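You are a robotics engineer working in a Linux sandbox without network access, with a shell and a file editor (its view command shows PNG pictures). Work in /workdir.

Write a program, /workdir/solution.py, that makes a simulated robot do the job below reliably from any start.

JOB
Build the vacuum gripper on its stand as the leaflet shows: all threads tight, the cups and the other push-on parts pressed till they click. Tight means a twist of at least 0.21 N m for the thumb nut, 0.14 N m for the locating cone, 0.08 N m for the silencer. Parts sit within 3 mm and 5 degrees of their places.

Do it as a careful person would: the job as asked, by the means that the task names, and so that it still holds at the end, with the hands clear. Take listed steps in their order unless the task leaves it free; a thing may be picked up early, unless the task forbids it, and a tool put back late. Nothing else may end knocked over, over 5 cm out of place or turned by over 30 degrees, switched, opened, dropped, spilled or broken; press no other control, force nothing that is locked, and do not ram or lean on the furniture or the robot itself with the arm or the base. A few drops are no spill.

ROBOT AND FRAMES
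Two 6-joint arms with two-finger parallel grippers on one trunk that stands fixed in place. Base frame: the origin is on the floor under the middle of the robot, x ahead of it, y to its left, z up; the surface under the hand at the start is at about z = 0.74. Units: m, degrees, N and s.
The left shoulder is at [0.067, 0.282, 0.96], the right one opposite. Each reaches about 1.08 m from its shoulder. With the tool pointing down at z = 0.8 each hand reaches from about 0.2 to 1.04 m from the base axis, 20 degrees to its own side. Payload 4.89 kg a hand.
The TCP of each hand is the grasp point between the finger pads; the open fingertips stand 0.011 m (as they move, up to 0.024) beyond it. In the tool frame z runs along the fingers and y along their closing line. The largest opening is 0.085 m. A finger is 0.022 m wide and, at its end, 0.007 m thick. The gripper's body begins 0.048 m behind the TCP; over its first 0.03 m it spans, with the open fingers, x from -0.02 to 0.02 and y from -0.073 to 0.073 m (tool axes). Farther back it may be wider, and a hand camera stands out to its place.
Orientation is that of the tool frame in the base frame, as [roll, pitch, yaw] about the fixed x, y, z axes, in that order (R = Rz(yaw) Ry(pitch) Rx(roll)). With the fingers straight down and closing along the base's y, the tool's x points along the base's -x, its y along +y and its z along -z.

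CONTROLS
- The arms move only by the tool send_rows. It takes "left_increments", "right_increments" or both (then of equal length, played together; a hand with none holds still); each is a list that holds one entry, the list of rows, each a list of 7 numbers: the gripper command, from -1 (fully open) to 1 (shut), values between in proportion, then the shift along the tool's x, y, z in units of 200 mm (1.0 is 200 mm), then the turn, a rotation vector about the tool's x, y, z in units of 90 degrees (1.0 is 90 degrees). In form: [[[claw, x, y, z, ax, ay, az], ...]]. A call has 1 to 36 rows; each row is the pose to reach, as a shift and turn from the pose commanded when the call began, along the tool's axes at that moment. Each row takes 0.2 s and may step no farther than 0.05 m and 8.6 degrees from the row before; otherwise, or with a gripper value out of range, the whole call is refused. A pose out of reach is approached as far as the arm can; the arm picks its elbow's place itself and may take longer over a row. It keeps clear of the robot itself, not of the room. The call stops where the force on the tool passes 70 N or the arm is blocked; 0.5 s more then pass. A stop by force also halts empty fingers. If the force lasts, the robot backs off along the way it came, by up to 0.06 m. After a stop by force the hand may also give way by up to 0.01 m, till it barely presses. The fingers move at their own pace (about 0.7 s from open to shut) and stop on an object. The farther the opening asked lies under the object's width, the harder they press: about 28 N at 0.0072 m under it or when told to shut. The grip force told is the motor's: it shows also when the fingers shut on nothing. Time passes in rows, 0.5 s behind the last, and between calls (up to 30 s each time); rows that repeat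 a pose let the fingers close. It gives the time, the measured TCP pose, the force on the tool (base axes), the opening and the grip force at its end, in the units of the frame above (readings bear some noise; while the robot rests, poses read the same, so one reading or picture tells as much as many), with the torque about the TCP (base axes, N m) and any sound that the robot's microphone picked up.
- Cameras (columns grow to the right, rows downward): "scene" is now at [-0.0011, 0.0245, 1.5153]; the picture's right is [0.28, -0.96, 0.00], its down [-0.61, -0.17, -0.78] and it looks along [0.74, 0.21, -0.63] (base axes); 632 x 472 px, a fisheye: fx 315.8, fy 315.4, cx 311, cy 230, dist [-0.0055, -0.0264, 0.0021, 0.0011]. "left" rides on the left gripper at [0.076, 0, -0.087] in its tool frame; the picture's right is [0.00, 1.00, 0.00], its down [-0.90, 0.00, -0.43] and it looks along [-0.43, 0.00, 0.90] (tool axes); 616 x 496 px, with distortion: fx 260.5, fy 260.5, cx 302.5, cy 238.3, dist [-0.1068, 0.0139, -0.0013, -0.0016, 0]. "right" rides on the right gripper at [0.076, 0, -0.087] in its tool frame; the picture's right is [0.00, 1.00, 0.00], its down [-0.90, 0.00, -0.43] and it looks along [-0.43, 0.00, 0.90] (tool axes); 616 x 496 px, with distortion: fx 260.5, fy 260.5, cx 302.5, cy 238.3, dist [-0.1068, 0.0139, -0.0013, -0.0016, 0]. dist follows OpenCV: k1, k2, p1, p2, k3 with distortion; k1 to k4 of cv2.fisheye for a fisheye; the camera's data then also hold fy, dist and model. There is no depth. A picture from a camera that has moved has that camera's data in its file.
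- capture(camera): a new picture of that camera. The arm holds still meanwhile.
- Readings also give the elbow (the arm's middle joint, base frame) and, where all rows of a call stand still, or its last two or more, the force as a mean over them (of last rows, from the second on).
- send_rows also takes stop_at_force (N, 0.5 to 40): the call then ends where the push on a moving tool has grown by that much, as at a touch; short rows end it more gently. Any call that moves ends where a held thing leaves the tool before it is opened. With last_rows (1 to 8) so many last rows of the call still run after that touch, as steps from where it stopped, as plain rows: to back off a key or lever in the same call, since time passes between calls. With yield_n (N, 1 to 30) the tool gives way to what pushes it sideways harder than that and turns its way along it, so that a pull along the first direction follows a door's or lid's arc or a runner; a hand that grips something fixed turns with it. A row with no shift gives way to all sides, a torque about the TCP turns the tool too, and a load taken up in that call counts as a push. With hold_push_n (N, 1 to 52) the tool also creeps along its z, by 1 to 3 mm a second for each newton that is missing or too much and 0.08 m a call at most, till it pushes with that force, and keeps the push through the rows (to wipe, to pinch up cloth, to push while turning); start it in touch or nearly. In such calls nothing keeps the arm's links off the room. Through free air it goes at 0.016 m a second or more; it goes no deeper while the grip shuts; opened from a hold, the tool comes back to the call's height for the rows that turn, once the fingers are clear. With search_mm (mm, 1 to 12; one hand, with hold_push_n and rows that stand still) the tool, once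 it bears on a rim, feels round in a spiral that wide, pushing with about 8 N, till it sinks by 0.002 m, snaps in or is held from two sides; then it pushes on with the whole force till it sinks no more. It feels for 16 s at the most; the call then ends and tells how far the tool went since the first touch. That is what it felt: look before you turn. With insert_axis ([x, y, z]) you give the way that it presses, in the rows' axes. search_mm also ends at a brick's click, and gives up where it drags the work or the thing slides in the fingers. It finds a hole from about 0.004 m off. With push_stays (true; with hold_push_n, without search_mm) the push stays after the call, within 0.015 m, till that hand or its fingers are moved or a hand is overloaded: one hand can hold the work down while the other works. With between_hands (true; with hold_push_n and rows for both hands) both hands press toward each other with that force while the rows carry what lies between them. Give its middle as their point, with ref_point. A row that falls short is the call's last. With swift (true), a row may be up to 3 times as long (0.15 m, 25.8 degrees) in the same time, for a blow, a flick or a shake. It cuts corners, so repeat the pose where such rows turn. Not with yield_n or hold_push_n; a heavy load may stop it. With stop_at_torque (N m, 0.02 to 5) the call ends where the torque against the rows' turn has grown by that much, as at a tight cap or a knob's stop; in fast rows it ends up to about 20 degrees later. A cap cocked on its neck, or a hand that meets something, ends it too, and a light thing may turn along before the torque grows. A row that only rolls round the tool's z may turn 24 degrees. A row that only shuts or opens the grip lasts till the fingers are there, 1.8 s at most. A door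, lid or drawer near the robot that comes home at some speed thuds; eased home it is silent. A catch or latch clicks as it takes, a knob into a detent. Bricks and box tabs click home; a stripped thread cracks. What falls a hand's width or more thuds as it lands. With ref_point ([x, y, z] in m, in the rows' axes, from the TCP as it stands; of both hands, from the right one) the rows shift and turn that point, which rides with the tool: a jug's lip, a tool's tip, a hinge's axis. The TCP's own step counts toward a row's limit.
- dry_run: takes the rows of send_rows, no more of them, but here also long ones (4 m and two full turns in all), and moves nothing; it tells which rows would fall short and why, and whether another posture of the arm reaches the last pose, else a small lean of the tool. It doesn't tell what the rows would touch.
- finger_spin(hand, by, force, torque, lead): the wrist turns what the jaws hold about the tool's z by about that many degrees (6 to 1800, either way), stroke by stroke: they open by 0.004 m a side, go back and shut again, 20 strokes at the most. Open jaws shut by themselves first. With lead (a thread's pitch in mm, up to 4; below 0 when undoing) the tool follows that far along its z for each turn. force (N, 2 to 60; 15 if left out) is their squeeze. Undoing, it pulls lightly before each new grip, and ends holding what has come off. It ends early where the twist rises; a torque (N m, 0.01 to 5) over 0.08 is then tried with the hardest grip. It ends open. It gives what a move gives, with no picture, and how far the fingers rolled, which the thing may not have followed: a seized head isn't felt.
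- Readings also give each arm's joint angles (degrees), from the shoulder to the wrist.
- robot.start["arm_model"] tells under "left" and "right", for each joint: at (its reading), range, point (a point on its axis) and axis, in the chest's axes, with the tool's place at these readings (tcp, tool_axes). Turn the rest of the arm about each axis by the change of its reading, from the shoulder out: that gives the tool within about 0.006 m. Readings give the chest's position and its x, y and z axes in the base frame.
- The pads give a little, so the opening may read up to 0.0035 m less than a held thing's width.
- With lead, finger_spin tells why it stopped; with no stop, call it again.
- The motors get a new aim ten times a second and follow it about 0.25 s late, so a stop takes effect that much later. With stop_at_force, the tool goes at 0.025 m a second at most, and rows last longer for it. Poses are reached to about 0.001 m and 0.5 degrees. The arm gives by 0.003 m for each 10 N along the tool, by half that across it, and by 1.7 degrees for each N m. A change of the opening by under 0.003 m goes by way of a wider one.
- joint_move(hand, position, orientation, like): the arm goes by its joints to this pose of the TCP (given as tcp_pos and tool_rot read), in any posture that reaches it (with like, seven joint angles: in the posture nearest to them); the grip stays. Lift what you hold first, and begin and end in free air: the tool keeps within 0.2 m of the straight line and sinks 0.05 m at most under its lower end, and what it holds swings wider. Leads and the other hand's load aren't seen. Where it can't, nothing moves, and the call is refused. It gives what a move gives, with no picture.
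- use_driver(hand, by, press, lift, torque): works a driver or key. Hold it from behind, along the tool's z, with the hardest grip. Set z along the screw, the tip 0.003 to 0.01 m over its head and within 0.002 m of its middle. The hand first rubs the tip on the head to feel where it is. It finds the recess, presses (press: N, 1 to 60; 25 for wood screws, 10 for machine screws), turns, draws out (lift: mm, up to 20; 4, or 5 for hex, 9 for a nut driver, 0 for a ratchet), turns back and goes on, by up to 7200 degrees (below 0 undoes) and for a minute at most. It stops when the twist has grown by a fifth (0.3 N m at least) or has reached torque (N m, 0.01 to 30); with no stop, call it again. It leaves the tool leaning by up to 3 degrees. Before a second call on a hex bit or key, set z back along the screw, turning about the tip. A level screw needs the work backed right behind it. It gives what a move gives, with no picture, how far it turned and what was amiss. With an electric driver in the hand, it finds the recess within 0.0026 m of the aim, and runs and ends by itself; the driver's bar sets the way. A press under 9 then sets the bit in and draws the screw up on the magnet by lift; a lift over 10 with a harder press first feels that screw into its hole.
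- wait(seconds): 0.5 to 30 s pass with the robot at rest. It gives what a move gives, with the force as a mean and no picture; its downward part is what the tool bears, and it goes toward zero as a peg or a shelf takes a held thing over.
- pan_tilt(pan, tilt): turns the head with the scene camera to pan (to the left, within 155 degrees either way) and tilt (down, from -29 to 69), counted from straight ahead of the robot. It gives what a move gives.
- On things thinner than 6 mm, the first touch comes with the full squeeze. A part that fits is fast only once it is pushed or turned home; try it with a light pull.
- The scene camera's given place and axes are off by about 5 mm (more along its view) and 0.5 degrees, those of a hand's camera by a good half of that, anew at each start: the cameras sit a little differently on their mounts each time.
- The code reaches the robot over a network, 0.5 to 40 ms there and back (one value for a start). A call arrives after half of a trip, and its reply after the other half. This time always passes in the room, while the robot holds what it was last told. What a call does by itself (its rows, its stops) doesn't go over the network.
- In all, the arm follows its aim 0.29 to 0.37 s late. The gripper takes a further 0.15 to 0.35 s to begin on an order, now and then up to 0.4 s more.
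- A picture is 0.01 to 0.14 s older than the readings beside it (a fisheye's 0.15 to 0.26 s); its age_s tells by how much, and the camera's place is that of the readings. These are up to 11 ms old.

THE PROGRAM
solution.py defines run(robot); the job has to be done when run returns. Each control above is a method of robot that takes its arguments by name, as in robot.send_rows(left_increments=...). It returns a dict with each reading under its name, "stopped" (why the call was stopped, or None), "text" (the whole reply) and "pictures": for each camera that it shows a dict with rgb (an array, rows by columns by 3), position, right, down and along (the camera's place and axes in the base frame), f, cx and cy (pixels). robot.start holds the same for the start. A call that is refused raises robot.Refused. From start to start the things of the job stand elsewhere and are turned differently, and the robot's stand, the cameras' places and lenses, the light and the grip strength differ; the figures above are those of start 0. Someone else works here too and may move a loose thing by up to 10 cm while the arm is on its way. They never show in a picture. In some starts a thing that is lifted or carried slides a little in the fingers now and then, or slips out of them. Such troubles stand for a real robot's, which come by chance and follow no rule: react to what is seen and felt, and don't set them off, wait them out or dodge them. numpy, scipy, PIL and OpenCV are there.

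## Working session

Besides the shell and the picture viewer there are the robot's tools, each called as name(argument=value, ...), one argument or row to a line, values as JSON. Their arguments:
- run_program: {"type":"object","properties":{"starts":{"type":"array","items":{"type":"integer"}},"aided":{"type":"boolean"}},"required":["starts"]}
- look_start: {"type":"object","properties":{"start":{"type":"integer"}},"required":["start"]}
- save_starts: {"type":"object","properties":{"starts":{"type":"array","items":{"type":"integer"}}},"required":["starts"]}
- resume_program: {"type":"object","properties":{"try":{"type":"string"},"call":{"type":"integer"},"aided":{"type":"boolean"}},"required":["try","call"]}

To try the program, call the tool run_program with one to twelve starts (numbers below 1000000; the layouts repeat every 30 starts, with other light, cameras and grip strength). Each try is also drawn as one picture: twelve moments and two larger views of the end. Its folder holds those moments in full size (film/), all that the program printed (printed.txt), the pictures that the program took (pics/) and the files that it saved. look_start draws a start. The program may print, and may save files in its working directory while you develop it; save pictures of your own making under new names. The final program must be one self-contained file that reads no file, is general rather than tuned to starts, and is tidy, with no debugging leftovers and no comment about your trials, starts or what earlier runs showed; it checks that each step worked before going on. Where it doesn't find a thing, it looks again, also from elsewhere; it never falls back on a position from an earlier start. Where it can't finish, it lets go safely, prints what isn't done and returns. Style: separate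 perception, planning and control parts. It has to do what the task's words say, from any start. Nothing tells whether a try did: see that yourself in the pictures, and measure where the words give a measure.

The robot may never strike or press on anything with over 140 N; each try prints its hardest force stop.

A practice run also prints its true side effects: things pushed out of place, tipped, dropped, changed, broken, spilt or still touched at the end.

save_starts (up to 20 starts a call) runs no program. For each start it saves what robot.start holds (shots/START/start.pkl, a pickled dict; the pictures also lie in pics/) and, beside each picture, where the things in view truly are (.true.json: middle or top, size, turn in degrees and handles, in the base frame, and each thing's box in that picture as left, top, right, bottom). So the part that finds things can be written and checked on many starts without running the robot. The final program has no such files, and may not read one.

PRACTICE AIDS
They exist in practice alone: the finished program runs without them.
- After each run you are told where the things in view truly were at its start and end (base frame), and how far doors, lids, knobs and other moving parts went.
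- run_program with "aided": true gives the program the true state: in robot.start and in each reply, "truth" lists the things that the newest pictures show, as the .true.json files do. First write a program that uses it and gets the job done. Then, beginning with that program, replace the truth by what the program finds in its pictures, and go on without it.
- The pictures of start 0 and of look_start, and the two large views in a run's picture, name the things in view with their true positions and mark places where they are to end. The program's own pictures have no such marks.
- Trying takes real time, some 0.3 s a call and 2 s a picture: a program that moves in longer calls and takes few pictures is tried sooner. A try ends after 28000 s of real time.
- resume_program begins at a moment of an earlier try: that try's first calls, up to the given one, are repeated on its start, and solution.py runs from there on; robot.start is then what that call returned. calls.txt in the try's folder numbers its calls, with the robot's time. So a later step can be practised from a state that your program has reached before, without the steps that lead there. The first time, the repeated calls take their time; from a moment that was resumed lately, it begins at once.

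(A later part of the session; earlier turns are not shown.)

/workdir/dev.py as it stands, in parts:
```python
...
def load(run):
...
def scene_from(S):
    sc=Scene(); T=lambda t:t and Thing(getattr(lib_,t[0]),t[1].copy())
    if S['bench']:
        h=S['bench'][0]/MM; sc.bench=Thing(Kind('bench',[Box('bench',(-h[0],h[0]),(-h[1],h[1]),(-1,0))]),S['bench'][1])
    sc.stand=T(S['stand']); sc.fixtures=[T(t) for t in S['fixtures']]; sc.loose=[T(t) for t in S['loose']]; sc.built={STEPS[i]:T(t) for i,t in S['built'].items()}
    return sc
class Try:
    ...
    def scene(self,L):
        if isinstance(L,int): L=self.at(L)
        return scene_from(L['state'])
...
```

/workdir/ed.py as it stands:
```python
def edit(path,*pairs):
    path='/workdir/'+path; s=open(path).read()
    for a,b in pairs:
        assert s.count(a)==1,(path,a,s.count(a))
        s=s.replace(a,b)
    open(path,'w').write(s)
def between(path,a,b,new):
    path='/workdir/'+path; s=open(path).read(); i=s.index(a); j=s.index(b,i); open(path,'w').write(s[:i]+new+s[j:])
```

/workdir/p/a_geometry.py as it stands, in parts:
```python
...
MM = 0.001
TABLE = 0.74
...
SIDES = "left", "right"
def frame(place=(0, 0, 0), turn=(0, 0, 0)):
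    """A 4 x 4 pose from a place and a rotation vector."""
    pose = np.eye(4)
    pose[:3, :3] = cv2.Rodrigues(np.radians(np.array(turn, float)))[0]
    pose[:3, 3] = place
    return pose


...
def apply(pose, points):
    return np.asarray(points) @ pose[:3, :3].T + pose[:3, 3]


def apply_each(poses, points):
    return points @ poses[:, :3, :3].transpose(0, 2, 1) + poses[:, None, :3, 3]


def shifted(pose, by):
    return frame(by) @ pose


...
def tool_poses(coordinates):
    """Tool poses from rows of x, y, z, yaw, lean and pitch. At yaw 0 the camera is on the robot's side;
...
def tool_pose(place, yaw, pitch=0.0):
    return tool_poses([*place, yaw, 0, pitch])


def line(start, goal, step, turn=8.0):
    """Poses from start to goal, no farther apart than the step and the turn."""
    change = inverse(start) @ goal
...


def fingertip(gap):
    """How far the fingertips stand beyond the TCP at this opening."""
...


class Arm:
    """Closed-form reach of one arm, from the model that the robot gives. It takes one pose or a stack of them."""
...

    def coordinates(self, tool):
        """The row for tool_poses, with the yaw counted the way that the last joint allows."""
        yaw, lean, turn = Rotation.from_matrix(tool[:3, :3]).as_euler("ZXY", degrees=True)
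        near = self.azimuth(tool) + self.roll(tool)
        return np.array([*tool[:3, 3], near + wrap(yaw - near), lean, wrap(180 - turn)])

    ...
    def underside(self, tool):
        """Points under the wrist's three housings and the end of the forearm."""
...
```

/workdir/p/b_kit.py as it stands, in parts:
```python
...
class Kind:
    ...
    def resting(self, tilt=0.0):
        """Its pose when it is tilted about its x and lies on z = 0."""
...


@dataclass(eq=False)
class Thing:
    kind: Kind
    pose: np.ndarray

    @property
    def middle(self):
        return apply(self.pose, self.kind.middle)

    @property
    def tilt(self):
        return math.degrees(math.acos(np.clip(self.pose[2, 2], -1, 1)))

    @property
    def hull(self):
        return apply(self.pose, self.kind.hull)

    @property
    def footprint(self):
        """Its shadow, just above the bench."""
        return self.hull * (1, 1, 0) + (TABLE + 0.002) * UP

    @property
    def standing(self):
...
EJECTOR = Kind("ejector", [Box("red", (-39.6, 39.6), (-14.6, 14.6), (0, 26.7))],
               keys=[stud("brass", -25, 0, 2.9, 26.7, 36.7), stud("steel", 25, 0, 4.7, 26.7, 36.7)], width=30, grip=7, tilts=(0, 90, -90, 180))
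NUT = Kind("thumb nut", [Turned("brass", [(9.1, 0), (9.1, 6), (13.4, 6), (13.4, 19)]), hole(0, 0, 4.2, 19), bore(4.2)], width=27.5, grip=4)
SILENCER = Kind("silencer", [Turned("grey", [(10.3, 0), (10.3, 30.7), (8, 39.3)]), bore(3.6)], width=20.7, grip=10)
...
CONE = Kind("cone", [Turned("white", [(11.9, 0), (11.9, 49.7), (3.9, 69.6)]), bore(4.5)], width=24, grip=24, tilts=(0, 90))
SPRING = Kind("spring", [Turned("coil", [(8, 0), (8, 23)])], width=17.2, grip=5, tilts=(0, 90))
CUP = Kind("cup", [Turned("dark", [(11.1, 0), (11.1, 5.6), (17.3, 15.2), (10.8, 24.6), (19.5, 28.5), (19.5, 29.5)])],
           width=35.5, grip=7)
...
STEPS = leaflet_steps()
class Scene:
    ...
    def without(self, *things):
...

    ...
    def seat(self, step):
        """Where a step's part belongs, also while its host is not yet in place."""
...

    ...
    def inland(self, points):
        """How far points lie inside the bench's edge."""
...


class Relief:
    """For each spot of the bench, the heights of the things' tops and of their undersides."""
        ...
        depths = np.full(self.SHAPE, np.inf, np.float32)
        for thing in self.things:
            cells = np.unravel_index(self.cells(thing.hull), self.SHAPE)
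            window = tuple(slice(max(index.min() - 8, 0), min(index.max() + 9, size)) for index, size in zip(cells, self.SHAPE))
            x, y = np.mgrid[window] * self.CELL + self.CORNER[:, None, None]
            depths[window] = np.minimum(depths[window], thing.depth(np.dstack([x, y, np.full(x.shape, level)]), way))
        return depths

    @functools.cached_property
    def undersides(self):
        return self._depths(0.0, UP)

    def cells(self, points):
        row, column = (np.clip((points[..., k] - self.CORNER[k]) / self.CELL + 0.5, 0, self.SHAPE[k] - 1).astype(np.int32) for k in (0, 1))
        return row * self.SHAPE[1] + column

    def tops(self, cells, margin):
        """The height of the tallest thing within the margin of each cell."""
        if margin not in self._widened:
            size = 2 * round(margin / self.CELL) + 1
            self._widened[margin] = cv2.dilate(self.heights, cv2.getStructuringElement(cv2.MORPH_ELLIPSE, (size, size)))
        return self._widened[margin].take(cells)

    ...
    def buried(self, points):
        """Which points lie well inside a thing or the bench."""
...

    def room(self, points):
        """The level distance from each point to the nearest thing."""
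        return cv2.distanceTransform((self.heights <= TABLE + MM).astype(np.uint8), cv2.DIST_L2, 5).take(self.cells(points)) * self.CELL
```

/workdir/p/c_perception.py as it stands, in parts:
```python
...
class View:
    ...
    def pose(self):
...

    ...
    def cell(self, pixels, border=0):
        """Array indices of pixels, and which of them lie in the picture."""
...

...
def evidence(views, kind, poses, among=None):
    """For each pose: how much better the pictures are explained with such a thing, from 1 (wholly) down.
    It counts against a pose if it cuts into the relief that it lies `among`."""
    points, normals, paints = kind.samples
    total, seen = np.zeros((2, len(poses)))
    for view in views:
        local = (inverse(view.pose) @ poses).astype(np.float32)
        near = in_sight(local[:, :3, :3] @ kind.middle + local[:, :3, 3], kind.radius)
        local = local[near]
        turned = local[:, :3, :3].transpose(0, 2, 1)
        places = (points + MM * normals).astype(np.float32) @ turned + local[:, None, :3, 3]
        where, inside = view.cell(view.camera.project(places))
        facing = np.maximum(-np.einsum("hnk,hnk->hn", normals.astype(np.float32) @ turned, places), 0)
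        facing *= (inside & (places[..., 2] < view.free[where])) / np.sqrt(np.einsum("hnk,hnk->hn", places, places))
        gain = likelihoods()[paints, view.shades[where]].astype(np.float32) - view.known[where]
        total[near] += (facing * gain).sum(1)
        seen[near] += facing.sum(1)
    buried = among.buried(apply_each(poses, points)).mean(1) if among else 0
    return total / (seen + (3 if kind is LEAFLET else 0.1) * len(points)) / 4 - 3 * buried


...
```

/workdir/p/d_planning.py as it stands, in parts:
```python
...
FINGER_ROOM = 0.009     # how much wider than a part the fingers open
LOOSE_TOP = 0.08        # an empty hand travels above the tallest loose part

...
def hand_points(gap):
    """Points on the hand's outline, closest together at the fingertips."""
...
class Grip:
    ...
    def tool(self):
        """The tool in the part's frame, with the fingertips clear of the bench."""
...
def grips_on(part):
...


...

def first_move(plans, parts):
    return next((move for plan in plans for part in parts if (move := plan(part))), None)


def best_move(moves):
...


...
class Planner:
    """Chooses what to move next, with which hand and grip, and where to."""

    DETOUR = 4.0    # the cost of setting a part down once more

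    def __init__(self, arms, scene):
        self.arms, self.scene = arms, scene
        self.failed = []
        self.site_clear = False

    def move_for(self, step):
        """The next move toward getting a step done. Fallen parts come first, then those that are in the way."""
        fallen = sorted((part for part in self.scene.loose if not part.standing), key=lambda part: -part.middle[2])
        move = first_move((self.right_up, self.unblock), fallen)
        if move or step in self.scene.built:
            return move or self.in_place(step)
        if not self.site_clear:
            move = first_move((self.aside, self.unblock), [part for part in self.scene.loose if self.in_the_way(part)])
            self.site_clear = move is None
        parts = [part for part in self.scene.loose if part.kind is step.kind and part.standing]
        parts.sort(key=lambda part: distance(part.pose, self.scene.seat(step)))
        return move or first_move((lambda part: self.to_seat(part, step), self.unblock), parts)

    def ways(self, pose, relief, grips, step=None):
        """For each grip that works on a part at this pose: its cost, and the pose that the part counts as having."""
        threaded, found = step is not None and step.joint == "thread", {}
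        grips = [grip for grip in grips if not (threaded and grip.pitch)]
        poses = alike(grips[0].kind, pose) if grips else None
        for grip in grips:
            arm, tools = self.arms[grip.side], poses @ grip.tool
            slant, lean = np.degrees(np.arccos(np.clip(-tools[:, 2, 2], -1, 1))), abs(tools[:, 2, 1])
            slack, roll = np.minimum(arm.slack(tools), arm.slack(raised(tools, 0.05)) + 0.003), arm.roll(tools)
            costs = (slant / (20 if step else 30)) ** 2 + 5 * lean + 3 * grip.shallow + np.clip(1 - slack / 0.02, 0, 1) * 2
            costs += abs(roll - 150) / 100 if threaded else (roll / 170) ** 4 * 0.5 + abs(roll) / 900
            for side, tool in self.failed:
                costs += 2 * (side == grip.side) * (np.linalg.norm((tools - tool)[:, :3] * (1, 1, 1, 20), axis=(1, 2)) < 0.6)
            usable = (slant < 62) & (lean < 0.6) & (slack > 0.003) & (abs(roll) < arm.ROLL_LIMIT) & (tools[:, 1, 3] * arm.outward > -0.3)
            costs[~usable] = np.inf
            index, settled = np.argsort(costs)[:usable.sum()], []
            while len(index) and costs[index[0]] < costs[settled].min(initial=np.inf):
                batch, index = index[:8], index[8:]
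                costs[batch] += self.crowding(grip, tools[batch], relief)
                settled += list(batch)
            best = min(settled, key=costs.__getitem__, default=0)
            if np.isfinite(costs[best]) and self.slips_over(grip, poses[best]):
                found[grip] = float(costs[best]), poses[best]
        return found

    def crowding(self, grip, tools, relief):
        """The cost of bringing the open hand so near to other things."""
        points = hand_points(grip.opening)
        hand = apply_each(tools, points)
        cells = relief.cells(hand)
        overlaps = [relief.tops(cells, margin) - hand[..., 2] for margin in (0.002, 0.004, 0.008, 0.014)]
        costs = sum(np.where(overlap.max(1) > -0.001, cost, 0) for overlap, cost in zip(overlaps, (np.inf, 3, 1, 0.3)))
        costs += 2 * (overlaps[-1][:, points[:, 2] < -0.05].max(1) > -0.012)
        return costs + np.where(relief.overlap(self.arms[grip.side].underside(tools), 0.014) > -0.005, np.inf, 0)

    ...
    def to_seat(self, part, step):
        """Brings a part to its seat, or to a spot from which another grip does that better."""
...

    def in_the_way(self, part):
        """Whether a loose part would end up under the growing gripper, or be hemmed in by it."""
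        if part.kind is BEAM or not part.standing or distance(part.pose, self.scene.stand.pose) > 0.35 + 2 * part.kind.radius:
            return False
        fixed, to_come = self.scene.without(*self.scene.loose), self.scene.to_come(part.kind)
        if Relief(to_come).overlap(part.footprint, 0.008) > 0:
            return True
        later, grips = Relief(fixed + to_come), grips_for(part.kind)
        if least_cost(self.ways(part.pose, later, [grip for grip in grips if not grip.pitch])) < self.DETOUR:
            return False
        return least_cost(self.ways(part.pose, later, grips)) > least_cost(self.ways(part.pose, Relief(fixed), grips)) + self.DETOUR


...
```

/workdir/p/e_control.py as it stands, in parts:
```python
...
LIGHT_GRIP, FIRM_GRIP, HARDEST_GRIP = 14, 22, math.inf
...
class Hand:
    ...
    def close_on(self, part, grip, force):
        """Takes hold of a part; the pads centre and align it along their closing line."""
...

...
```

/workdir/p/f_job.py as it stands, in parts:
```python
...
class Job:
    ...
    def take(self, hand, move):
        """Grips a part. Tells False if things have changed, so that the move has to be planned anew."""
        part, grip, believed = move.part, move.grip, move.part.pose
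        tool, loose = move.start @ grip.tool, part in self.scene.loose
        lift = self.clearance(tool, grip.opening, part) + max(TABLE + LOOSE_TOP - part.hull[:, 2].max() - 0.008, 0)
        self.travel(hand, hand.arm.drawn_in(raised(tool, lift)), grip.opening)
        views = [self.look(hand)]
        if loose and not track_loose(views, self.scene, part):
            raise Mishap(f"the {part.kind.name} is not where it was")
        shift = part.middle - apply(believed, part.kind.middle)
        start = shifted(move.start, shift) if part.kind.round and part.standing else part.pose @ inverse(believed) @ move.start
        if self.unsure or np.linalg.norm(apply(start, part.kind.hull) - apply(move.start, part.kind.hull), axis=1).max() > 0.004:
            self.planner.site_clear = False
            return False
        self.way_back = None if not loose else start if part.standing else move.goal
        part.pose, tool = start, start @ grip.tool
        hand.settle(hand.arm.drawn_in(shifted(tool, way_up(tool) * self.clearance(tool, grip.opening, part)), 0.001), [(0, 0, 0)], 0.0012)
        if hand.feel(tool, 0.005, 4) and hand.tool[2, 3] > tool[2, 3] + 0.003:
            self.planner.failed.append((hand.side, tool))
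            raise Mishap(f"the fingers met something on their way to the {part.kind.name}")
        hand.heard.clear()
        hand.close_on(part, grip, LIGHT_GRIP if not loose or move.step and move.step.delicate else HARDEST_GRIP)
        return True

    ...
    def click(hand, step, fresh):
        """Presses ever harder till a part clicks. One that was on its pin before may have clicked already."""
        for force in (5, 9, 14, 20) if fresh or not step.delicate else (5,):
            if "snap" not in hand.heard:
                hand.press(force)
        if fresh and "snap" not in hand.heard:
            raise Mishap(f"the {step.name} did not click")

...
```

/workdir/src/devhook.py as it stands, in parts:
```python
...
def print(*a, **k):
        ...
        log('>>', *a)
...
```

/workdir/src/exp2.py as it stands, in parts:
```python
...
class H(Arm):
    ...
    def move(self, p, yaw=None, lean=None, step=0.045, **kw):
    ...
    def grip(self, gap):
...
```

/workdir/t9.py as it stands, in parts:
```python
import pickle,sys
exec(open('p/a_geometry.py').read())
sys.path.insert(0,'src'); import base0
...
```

```bash
cd /workdir; python - <<'EOF'
from ed import *
edit('p/f_job.py',("if fresh or not step.delicate else (5,):","if fresh or not step.delicate else (5, 9):"),
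 ("        hand.close_on(part, grip, LIGHT_GRIP if not loose or move.step and move.step.delicate else HARDEST_GRIP)\n",
  "        gently = move.step and (move.step.delicate or move.step.joint == \"thread\" and not loose)\n        hand.close_on(part, grip, LIGHT_GRIP if gently else HARDEST_GRIP)\n"))
between('p/b_kit.py','    def tops(self','    def room(','''    def _spread(self, layer, margin):
        """The greatest value of the tops, or the least of the undersides, within the margin of each cell."""
        if (layer, margin) not in self._widened:
            disc = cv2.getStructuringElement(cv2.MORPH_ELLIPSE, (2 * round(max(margin, 0) / self.CELL) + 1,) * 2)
            self._widened[layer, margin] = cv2.dilate(self.heights, disc) if layer == "tops" else cv2.erode(self.undersides, disc)
        return self._widened[layer, margin]

    def tops(self, cells, margin):
        return self._spread("tops", margin).take(cells)

    def overlap(self, points, margin):
        """By how much each set of points has to rise to clear all that lies within the margin beside it."""
        return (self.tops(self.cells(points), margin) - points[..., 2]).max(-1)

    def meets(self, points, margin):
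        """Which points lie in the bench or within the margin of a thing; with a margin below zero, so deep inside it."""
        cells, heights = self.cells(points), points[..., 2]
        beneath = heights < self._spread("undersides", margin).take(cells) - margin
        return (heights < self.tops(cells, margin) + min(margin, MM)) & (~beneath | (heights < TABLE + MM))

''')
edit('p/c_perception.py',("among.buried(apply_each(poses, points)).mean(1)","among.meets(apply_each(poses, points), -0.002).mean(1)"))
edit('p/d_planning.py',
("LOOSE_TOP = 0.08 ","SHUT = 0.002            # the opening of fingers that push\nLOOSE_TOP = 0.08 "),
('''def first_move(plans''','''@dataclass
class Sweep:
    """The shut fingers come in from `entry` to `start`, behind a part, and push it along as far as `goal`."""
    part: Thing
    side: str
    entry: np.ndarray
    start: np.ndarray
    goal: np.ndarray
    cost: float


@functools.cache
def pushing_poses():
    """The tool in all its leans and turns, with its shut fingertips just over the origin."""
    leans = [(0, 0), *itertools.product((15, 30, 45, 60), range(0, 360, 30))]
    tools = np.array([tool_pose((0, 0, 0), yaw, pitch) @ frame(turn=(0, 0, roll)) @ frame((0, 0, -fingertip(SHUT)))
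                      for pitch, yaw in leans for roll in range(0, 360, 30)])
    tips = hand_points(SHUT)[hand_points(SHUT)[:, 2] > 0]
    tools[:, 2, 3] += 0.003 - apply_each(tools, tips)[..., 2].min(1)
    return tools


def first_move(plans'''),
("        self.failed = []\n","        self.failed, self.sweeps = [], 0\n"),
("first_move((self.right_up, self.unblock), fallen)","first_move((self.right_up, self.unblock, self.sweep), fallen)"),
("self.to_seat(part, step), self.unblock), parts)","self.to_seat(part, step), self.unblock, self.sweep), parts)"),
('''            for side, tool in self.failed:
                costs += 2 * (side == grip.side) * (np.linalg.norm((tools - tool)[:, :3] * (1, 1, 1, 20), axis=(1, 2)) < 0.6)
            usable = (slant < 62) & (lean < 0.6) & (slack > 0.003) & (abs(roll) < arm.ROLL_LIMIT) & (tools[:, 1, 3] * arm.outward > -0.3)
''','''            costs += self.tried(grip.side, tools)
            usable = (slant < 62) & (lean < 0.6) & (slack > 0.003) & arm.reaches(tools)
'''),
('''    def crowding(self''','''    def tried(self, side, tools):
        """The cost of trying again what has failed."""
        return sum(2 * (np.linalg.norm((tools - tool)[:, :3] * (1, 1, 1, 20), axis=(1, 2)) < 0.6) for hand, tool in self.failed if hand == side)

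    def crowding(self'''),
('''    def in_the_way(self''','''    def awkwardness(self, places, relief):
        """The cost of gripping something at these places."""
        tools = tool_poses(np.c_[places[:, :2], np.full(len(places), TABLE + 0.04), 0 * places])
        slack = np.max([arm.slack(tools) for arm in self.arms.values()], axis=0)
        return 60 * np.maximum(0.07 - relief.room(places), 0) + 30 * np.maximum(-slack, 0) + 60 * np.maximum(0.1 - self.scene.inland(places), 0)

    def sweep(self, part):
        """The push that brings a part that can't be gripped to the handiest place."""
        if self.sweeps >= self.SWEEPS or not part.kind.round and part.kind is not EJECTOR:
            return None
        reliefs = Relief(self.scene.things), Relief(self.scene.without(part))
        ways = [np.array([math.cos(angle), math.sin(angle), 0]) for angle in np.radians(range(0, 360, 20))]
        return best_move(self.push(part, side, way, room, *reliefs) for side in SIDES for way in ways for room in (0.014, 0.028))

    def push(self, part, side, way, room, with_part, without):
        """The best push along a way, for fingertips that start so far behind the part."""
        arm, hull = self.arms[side], part.hull
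        behind = part.middle + way * (((hull - part.middle) @ way).min() - room)
        starts = frame((*behind[:2], max(hull[:, 2].min(), TABLE))) @ pushing_poses()
        starts = starts[arm.reaches(starts)]
        for back in (0, 0.06, 0.015, 0.03, 0.045):
            starts = starts[self.is_free(arm, starts @ frame((0, 0, -back)), with_part, back == 0.06)]
        best = None
        for length in np.arange(0.01, 0.19, 0.01):
            pushed = way * max(length - room + 0.008, 0)
            starts = starts[self.is_free(arm, frame(way * length) @ starts, without)]
            if not len(starts) or without.meets(hull + pushed, -0.002).mean() > 0.1:
                break
            if length > room:
                costs = self.awkwardness((part.middle + pushed)[None], without) + 3 * length + starts[:, 2, 2] + self.tried(side, starts)
                start = starts[costs.argmin()]
                best = best_move((best, Sweep(part, side, start @ frame((0, 0, -0.06)), start, shifted(start, way * length), costs.min())))
        return best

    @staticmethod
    def is_free(arm, tools, relief, from_above=False):
        """Which poses the shut hand can take without touching anything."""
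        free = arm.reaches(tools)
        for points in (hand_points(SHUT)[::15], hand_points(SHUT)):
            hand = apply_each(tools[free], points)
            free[free] = relief.overlap(hand, 0.004) < -MM if from_above else ~relief.meets(hand, 0.004).any(1)
        free[free] = relief.overlap(arm.underside(tools[free]), 0.014) < -0.005
        return free

    def in_the_way(self'''),
("    DETOUR = 4.0    # the cost of setting a part down once more\n","    DETOUR = 4.0    # the cost of setting a part down once more\n    SWEEPS = 12\n"))
edit('p/a_geometry.py',('''    def coordinates(self, tool):''','''    def reaches(self, tool):
        return (self.slack(tool) > 0.003) & (abs(self.roll(tool)) < self.ROLL_LIMIT) & (tool[..., 1, 3] * self.outward > -0.3)

    def coordinates(self, tool):'''))
edit('p/b_kit.py',('''        return cv2.distanceTransform((self.heights <= TABLE + MM).astype(np.uint8), cv2.DIST_L2, 5).take(self.cells(points)) * self.CELL''','''        return self._room.take(self.cells(points))'''),
('''    def cells(self, points):''','''    @functools.cached_property
    def _room(self):
        return cv2.distanceTransform((self.heights <= TABLE + MM).astype(np.uint8), cv2.DIST_L2, 5) * self.CELL

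    def cells(self, points):'''))
EOF
cat > t5.py <<'EOF'
from dev import *
name=sys.argv[1]; N=int(sys.argv[2]); upto=int(sys.argv[3])
S,st=pickle.load(open(f'v/scene{name}.pkl','rb')); sc=scene_from(S); arms={s:Arm(st,s) for s in SIDES}; sc.loose=[]
for step in STEPS[:upto]: sc.built[step]=Thing(step.kind,sc.seat(step))
R=Relief(sc.things); rng=np.random.default_rng(0)
im=cv2.cvtColor(np.clip((R.heights-TABLE)*1500,0,255).astype(np.uint8),cv2.COLOR_GRAY2BGR); im=cv2.resize(im,None,fx=2,fy=2); n={}; tt=[]
px=lambda p:tuple(((p[:2]-Relief.CORNER)/Relief.CELL*2).astype(int)[::-1].tolist())
for k in range(N):
    kind=[SPRING,CUP,CONE,NUT,SILENCER][k%5]; place=np.array([rng.uniform(.72,1.03),sc.stand.pose[1,3]+rng.uniform(-.2,.2),TABLE])
    t=Thing(kind,frame(place,(0,0,rng.uniform(0,360)))@kind.resting(kind.tilts[1]))
    if Relief(sc.fixtures+[sc.stand]).overlap(t.footprint,0.002)>0: continue
    P=[px(p) for p in apply(t.pose,[(0,0,0),(0,0,kind.high[2])])]; sc.loose=[t]; pl=Planner(arms,sc); c='x'
    for i in range(4):
        if pl.ways(t.pose,R,grips_on(t)): c=i; break
        t0=time.process_time(); m=pl.sweep(t); tt.append(time.process_time()-t0)
        if not m: c='none%d'%min(i,1); break
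        way=(m.goal-m.start)[:3,3]; L=np.linalg.norm(way); way/=L; tip=apply(m.goal,(0,0,fingertip(SHUT))); d=max((tip@way+.008-(t.hull@way).min()),0)
        a=px(t.middle); t.pose=shifted(t.pose,way*d); cv2.line(im,a,px(t.middle),(255,150,0),1); pl.failed.append((m.side,m.start))
    n[c]=n.get(c,0)+1; cv2.line(im,*P,{0:(0,200,0),1:(0,220,255),2:(0,140,255),3:(0,140,255),'none0':(0,0,255)}.get(c,(255,0,255)),3)
y=int((sc.stand.pose[1,3]+.95)*1000); cv2.imwrite(f'v/route{name}.png',im[370:850,y-340:y+340][::-1,::-1]); print(n,np.mean(tt),np.max(tt),len(hand_points(SHUT)))
EOF
timeout 550 python t5.py 32 90 14
```

```text
{'none0': 17, 0: 26, 'none1': 9, 1: 13, 'x': 4} 0.996319785520548 7.505977817999998 2575
```

View /workdir/v/route32.png

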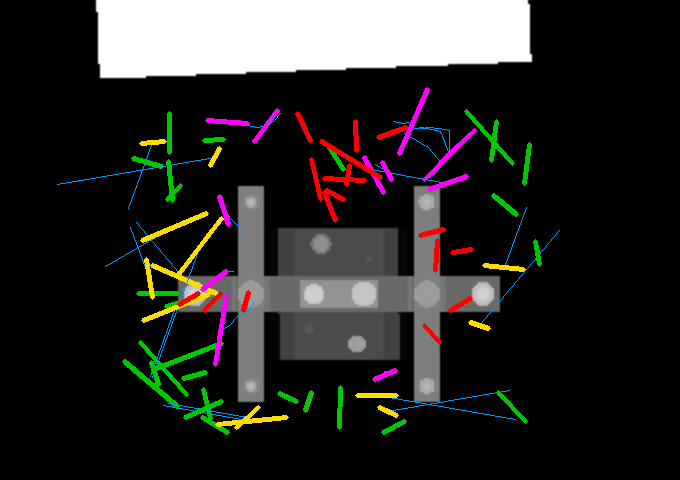

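```bash
cd /workdir && wc -l p/*.py
```

```text
   164 p/a_geometry.py
   406 p/b_kit.py
   479 p/c_perception.py
   444 p/d_planning.py
   152 p/e_control.py
   378 p/f_job.py
  2023 total
```

```bash
cd /workdir && cat p/f_job.py
```

```text
# ======================================================================================
# The job
# ======================================================================================

class Stuck(Exception):
    """There is no way on."""


class Job:
    """Works through the leaflet, and takes stock anew whenever it is unsure where things are."""

    MOVES, MISHAPS, DEAD_ENDS = 150, 30, 3
    TWIST_MARGIN = 1.2
    RING = np.array([(math.cos(angle), math.sin(angle), 0) for angle in np.radians((0, 180, 60, 240, 120, 300))])
    PROBES = np.zeros((1, 3)), np.vstack([np.zeros(3), 0.0012 * RING]), 0.0022 * RING

    def __init__(self, robot):
        self.hands = {side: Hand(robot, side) for side in SIDES}
        self.scene = Scene()
        self.planner = Planner({side: hand.arm for side, hand in self.hands.items()}, self.scene)
        self.navigators = {hand: Navigator(hand.arm, self.scene) for hand in self.hands.values()}
        self.done, self.unsure = [], True
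        self.mishaps = self.dead_ends = 0
        self.handled = self.way_back = None

    @property
    def to_do(self):
        return [step for step in STEPS if step not in self.done]

    def work(self):
        for _ in range(self.MOVES):
            try:
                if self.unsure:
                    self.let_go()
                    self.survey()
                if not self.to_do:
                    return
                self.advance(self.to_do[0])
            except Mishap as mishap:
                self.note(mishap)
        raise Stuck("it took too many moves")

    def note(self, mishap):
        """Stops trusting what a mishap may have changed."""
        print(f"Taking stock again, because {mishap}.")
        self.scene.forget(self.handled)
        self.handled, self.unsure, self.mishaps = None, True, self.mishaps + 1
        for hand in self.hands.values():
            self.done = [step for step in self.done
                         if step.joint != "click" or all(distance(self.scene.seat(step), place) > 0.04 for place in hand.pops)]
            hand.pops.clear()
        if self.mishaps > self.MISHAPS:
            raise Stuck("too many things went wrong")

    def advance(self, step):
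        """Makes one move toward getting a step done."""
        move = self.planner.move_for(step)
        self.dead_ends = 0 if move else self.dead_ends + 1
        if move is None:
            raise (Stuck if self.dead_ends >= self.DEAD_ENDS else Mishap)(f"no way was found to fit the {step.name}")
        hand, self.handled = self.hands[move.grip.side], move.part
        if self.take(hand, move):
            if move.step:
                self.build(hand, move)
            else:
                self.set_down(hand, move)
        self.handled = None

    # Looking round

    def survey(self):
        """Finds all things, from new viewpoints as long as one is missing."""
        for attempt in range(3):
            views = [view for hand, navigator in self.navigators.items() for view in self.tour(hand, navigator.over_bench(attempt))]
            if self.scene.stand is None:
                if not find_fixtures(views, self.scene):
                    continue
                views += self.circle_stand()
                orient_stand(views, self.scene)
                find_parts(views, self.scene, [hand.camera for hand in self.hands.values()])
            elif attempt == 0:
                views += self.circle_stand()
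                check_parts(views, self.scene)
                self.done = [step for step in self.done if step in self.scene.built]
            for kind in self.scene.lacking():
                any(kind not in self.scene.lacking() or self.examine(suspect) is kind for suspect in suspects(views, self.scene, kind))
            if not self.scene.lacking():
                break
        if self.scene.stand is None:
            raise Stuck("the stand was not found")
        self.unsure = self.planner.site_clear = False

    def tour(self, hand, poses):
        views = []
        for pose in poses:
            self.travel(hand, pose, FULL_OPENING)
            views.append(hand.look())
        return views

    def circle_stand(self):
        return [view for hand, navigator in reversed(self.navigators.items()) for view in self.tour(hand, navigator.round_stand())]

    def look_closely(self, thing):
        hand = max(self.hands.values(), key=lambda hand: hand.arm.slack(tool_pose(thing.middle, 0)))
        return self.tour(hand, self.navigators[hand].round_about(thing))

    def examine(self, suspect):
        """Looks closely at what may be a missing part, and tells of which kind it is."""
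        self.scene.loose.append(suspect)
        try:
            views = self.look_closely(suspect)
        finally:
            self.scene.forget(suspect)
        part = identify(views, self.scene)
        if part:
            self.scene.add(part)
        return part and part.kind

    def look(self, hand):
        """Takes a picture, and notes if a loose part in it has been moved."""
        view = hand.look()
        self.unsure |= any(part is not hand.part and view.shows_bench_for(part) for part in self.scene.loose)
        return view

    # Getting about

    def travel(self, hand, goal, gap=None):
        """Brings a hand to a pose, with the other one out of the way."""
        for other, navigator in self.navigators.items():
            if other is not hand and distance(other.aim, navigator.parking) > 0.02:
                self.fly(other, navigator.parking)
        self.fly(hand, goal, gap)

    def fly(self, hand, goal, gap=None):
        route = self.navigators[hand].route(hand.aim, goal, gap or hand.gap, hand.part, hand.hold)
        hand.claw = claw_for(gap) if gap else hand.claw
        hand.follow(route)

    @staticmethod
    def clearance(tool, gap, part):
        """How far the tool has to rise for its fingertips to be over a part."""
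        return part.hull[:, 2].max() + 0.008 - apply(tool, hand_points(gap))[:, 2].min()

    @staticmethod
    def rise(hand, by):
        hand.follow(list(hand.arm.drawn_in(line(hand.aim, raised(hand.aim, by), 0.02))))

    def let_go(self):
        """Puts back what a hand still carries, and lifts the hands clear."""
        for hand in self.hands.values():
            if hand.part and self.way_back is not None:
                goal, self.way_back = self.way_back, None
                self.lower(hand, goal)
            if hand.grip and hand.pinch > 2:
                hand.open_to(hand.grip.opening)
            if hand.aim[2, 3] < TABLE + 0.19:
                self.rise(hand, TABLE + 0.2 - hand.aim[2, 3])

    def finish(self):
        """Leaves the hands empty and clear."""
        for _ in range(3):
            try:
                self.let_go()
                for hand, navigator in self.navigators.items():
                    self.fly(hand, navigator.parking)
                return
            except Mishap as mishap:
                print(f"While clearing the hands, {mishap}.")

    # Moving the parts

    def take(self, hand, move):
        """Grips a part. Tells False if things have changed, so that the move has to be planned anew."""
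        part, grip, believed = move.part, move.grip, move.part.pose
        tool, loose = move.start @ grip.tool, part in self.scene.loose
        lift = self.clearance(tool, grip.opening, part) + max(TABLE + LOOSE_TOP - part.hull[:, 2].max() - 0.008, 0)
        self.travel(hand, hand.arm.drawn_in(raised(tool, lift)), grip.opening)
        views = [self.look(hand)]
        if loose and not track_loose(views, self.scene, part):
            raise Mishap(f"the {part.kind.name} is not where it was")
        shift = part.middle - apply(believed, part.kind.middle)
        start = shifted(move.start, shift) if part.kind.round and part.standing else part.pose @ inverse(believed) @ move.start
        if self.unsure or np.linalg.norm(apply(start, part.kind.hull) - apply(move.start, part.kind.hull), axis=1).max() > 0.004:
            self.planner.site_clear = False
            return False
        self.way_back = None if not loose else start if part.standing else move.goal
        part.pose, tool = start, start @ grip.tool
        hand.settle(hand.arm.drawn_in(shifted(tool, way_up(tool) * self.clearance(tool, grip.opening, part)), 0.001), [(0, 0, 0)], 0.0012)
        if hand.feel(tool, 0.005, 4) and hand.tool[2, 3] > tool[2, 3] + 0.003:
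            self.planner.failed.append((hand.side, tool))
            raise Mishap(f"the fingers met something on their way to the {part.kind.name}")
        hand.heard.clear()
        gently = move.step and (move.step.delicate or move.step.joint == "thread" and not loose)
        hand.close_on(part, grip, LIGHT_GRIP if gently else HARDEST_GRIP)
        return True

    def watch_load(self, hand, view, sideways=False):
        """Finds how far the carried part has slid in the fingers."""
        part, slack = hand.part, (0.4, 0.2, 1, 0.3, 1.5, 0.3)
        track_shift([view], self.scene.without(part), part, np.arange(-part.kind.slide, 0.0021, 0.001)[:, None] * UP, slack, hand.tool)
        if sideways:
            track_shift([view], self.scene.without(part), part, np.arange(-0.006, 0.0061, 0.002)[:, None] * hand.tool[:3, 0], slack, hand.tool)
        hand.hold = inverse(view.tool) @ part.pose

    def release(self, hand, pose):
        """Opens the fingers and lifts them off the part, which is left at this pose."""
        part = hand.part or self.handled
        hand.open_to(hand.grip.opening)
        part.pose = pose
        self.rise(hand, self.clearance(hand.aim, hand.grip.opening, part))

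    def lower(self, hand, goal):
        """Puts the carried part on the bench."""
        part = hand.part
        self.travel(hand, hand.arm.drawn_in(raised(goal, part.kind.slide + 0.005) @ inverse(hand.hold)))
        self.watch_load(hand, self.look(hand))
        tool = goal @ inverse(hand.hold)
        if hand.feel(raised(tool, 0.008), 0.005, 4) and hand.tool[2, 3] > tool[2, 3] + 0.015:
            raise Mishap(f"the spot for the {part.kind.name} is taken")
        hand.feel(raised(tool, -min(0.003, self.planner.headroom(tool, hand.gap, part) - 0.001)), 0.0015)
        self.release(hand, shifted(goal, (part.pose - goal)[:3, 3] * (1, 1, 0)))

    def set_down(self, hand, move):
        """Moves a part to a spot on the bench. One that had fallen is then examined anew, with all that it lay on."""
        self.lower(hand, move.goal)
        if not Thing(move.part.kind, move.start).standing:
            self.scene.forget(move.part)
            self.unsure = True
        elif not track_loose([self.look(hand)], self.scene, move.part):
            raise Mishap(f"the {move.part.kind.name} did not stay where it was put")

    # Joining the parts

    def build(self, hand, move):
        step, part = move.step, move.part
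        fresh = step not in self.scene.built
        if fresh:
            self.mate(hand, move)
        if step.joint == "thread":
            self.screw(hand, step)
        elif step.joint == "click":
            self.click(hand, step, fresh)
        else:
            self.push_home(hand, step)
        seat = self.scene.seat(step)
        self.release(hand, seat @ frame(turn=(0, 0, heading((inverse(seat) @ part.pose)[:, 0]))))
        self.inspect(hand, step)
        self.done.append(step)

    def mate(self, hand, move):
        """Brings the carried part over its pin and slips it on, feeling round for the pin if need be."""
        step, part = move.step, move.part
        turn = inverse(self.scene.seat(step)) @ move.goal
        turn[:3, 3] = 0
        marks = [(0, 0, 0)] if part.kind.round else [(-0.04, 0, 0), (0.04, 0, 0)]
        for attempt, probes in enumerate(self.PROBES):
            over = hand.arm.drawn_in(raised(self.scene.seat(step) @ turn, step.entry + part.kind.slide + 0.005) @ inverse(hand.hold), 0.001)
            if attempt:
                hand.follow([over])
            else:
                self.travel(hand, over)
            view = self.look(hand)
            track_assembly([view], self.scene, step)
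            self.watch_load(hand, view, attempt > 0)
            seated, rim = self.scene.seat(step) @ turn @ inverse(hand.hold), step.entry
            depth = min(0.002, self.planner.headroom(seated, hand.gap, part) - 0.001)
            if hand.feel(raised(seated, rim + 0.003), 0.004) and self.height(hand, step) > rim + 0.004:
                continue
            for probe in probes:
                hand.settle(raised(shifted(seated, probe), rim + 0.002), apply(hand.hold, marks))
                if self.slip_on(hand, step, raised(shifted(seated, probe), -depth)):
                    return
                rim = max(step.entry, self.height(hand, step))
                hand.follow([raised(hand.aim, 0.003)])
        raise Mishap(f"the {step.name} did not go on its pin")

    def slip_on(self, hand, step, tool):
        """Lowers the carried part toward a pose, and tells whether its pin has taken it."""
        pace = 0.0006 if step.delicate else 0.0015
        hand.heard.clear()
        try:
            hand.feel(tool, pace)
            if not self.is_on_pin(hand, step):
                hand.feel(tool, pace) if step.delicate else hand.press(4)
        finally:
            if hand.part and self.is_on_pin(hand, step):
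                self.scene.loose.remove(hand.part)
                self.scene.built[step], self.way_back = hand.part, None
        return step in self.scene.built

    def is_on_pin(self, hand, step):
        return self.height(hand, step) < step.entry - 0.0025

    def height(self, hand, step):
        """How far the carried part is above its seat."""
        return (hand.tool @ hand.hold - self.scene.seat(step))[2, 3]

    def push_home(self, hand, step):
        """Takes a part that only rests as far down its pin as the fingers can follow."""
        for _ in range(4):
            depth = min(self.height(hand, step), self.planner.headroom(hand.tool, hand.gap, hand.part) - 0.001)
            if depth > 0.002:
                hand.feel(raised(hand.aim, -depth), 0.0015, 5)
        if step.joint == "rest":
            hand.press(10)

    @staticmethod
    def click(hand, step, fresh):
        """Presses ever harder till a part clicks. One that was on its pin before may have clicked already."""
        for force in (5, 9, 14, 20) if fresh or not step.delicate else (5, 9):
            if "snap" not in hand.heard:
                hand.press(force)
        if fresh and "snap" not in hand.heard:
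            raise Mishap(f"the {step.name} did not click")

    def screw(self, hand, step):
        """Runs a part down its thread stroke by stroke, and tightens it with no harder a grip than it needs."""
        hand.axis = self.scene.seat(step)[:3, 3]
        for stroke in range(math.ceil(step.entry / MM / step.lead) + 4):
            if self.run_down(hand, pushing=stroke == 0 and not step.delicate):
                break
            self.regrip(hand, step, LIGHT_GRIP)
        else:
            raise Mishap(f"the {step.name} did not come down its thread")
        twist = self.tighten(hand, step, 7)
        for force in (FIRM_GRIP, HARDEST_GRIP, HARDEST_GRIP):
            if twist < self.TWIST_MARGIN * step.torque:
                self.regrip(hand, step, force)
                twist = max(twist, self.tighten(hand, step, 16))
        if twist < step.torque:
            raise Mishap(f"the {step.name} did not get tight")

    @staticmethod
    def run_down(hand, pushing):
        """Makes one stroke of the wrist, and tells whether it met a lasting twist."""
        while (room := hand.arm.roll(hand.aim) + 135) > 10:
            if hand.turn(min(room, 80), pushing) > 0.07 and np.mean([hand.turn(3) for _ in range(4)]) > 0.07:
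                return True
        return False

    def tighten(self, hand, step, nudges):
        """Turns on in small steps till a part is tight, and gives the twist that it has had beyond all noise."""
        twists, assured = [], 0.0
        while len(twists) < nudges and assured < self.TWIST_MARGIN * step.torque:
            twists.append(hand.turn(3))
            assured = max(assured, *(np.mean(twists[-count:]) - 0.05 / math.sqrt(count) for count in range(1, len(twists) + 1)))
        return assured

    def regrip(self, hand, step, force):
        """Takes a new grip on a threaded part, right on its axis and with the wrist wound back."""
        hand.open_to(hand.grip.opening)
        height = max((self.scene.seat(step) @ hand.grip.tool)[2, 3], hand.tool[2, 3])
        tool = tool_pose((*hand.axis[:2], height), hand.arm.azimuth(hand.aim) + 160)
        hand.spin_to(tool)
        hand.settle(tool, [(0, 0, 0)], 0.0005 if step.delicate else 0.001)
        hand.squeeze(hand.grip.width, force)

    def inspect(self, hand, step):
        """Makes sure by eye that a part sits on its seat."""
        part, views = self.scene.built[step], [self.look(hand)]
        if not is_seated(views, self.scene, step):
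            views += self.look_closely(part)
            if not is_seated(views, self.scene, step):
                raise Mishap(f"the {step.name} is not seen on its seat")
        if not part.kind.round:
            refine(views, [Body([part], (0.5, 0.5, 0, 0, 0, 2), part.pose)], self.scene.things, (6, 4, 2))


def run(robot):
    job = Job(robot)
    try:
        job.work()
    except Stuck as reason:
        print(f"Stopping, because {reason}.")
    job.finish()
    print("Not done: " + ", ".join(step.name for step in job.to_do) + "." if job.to_do else "The gripper is built.")
```

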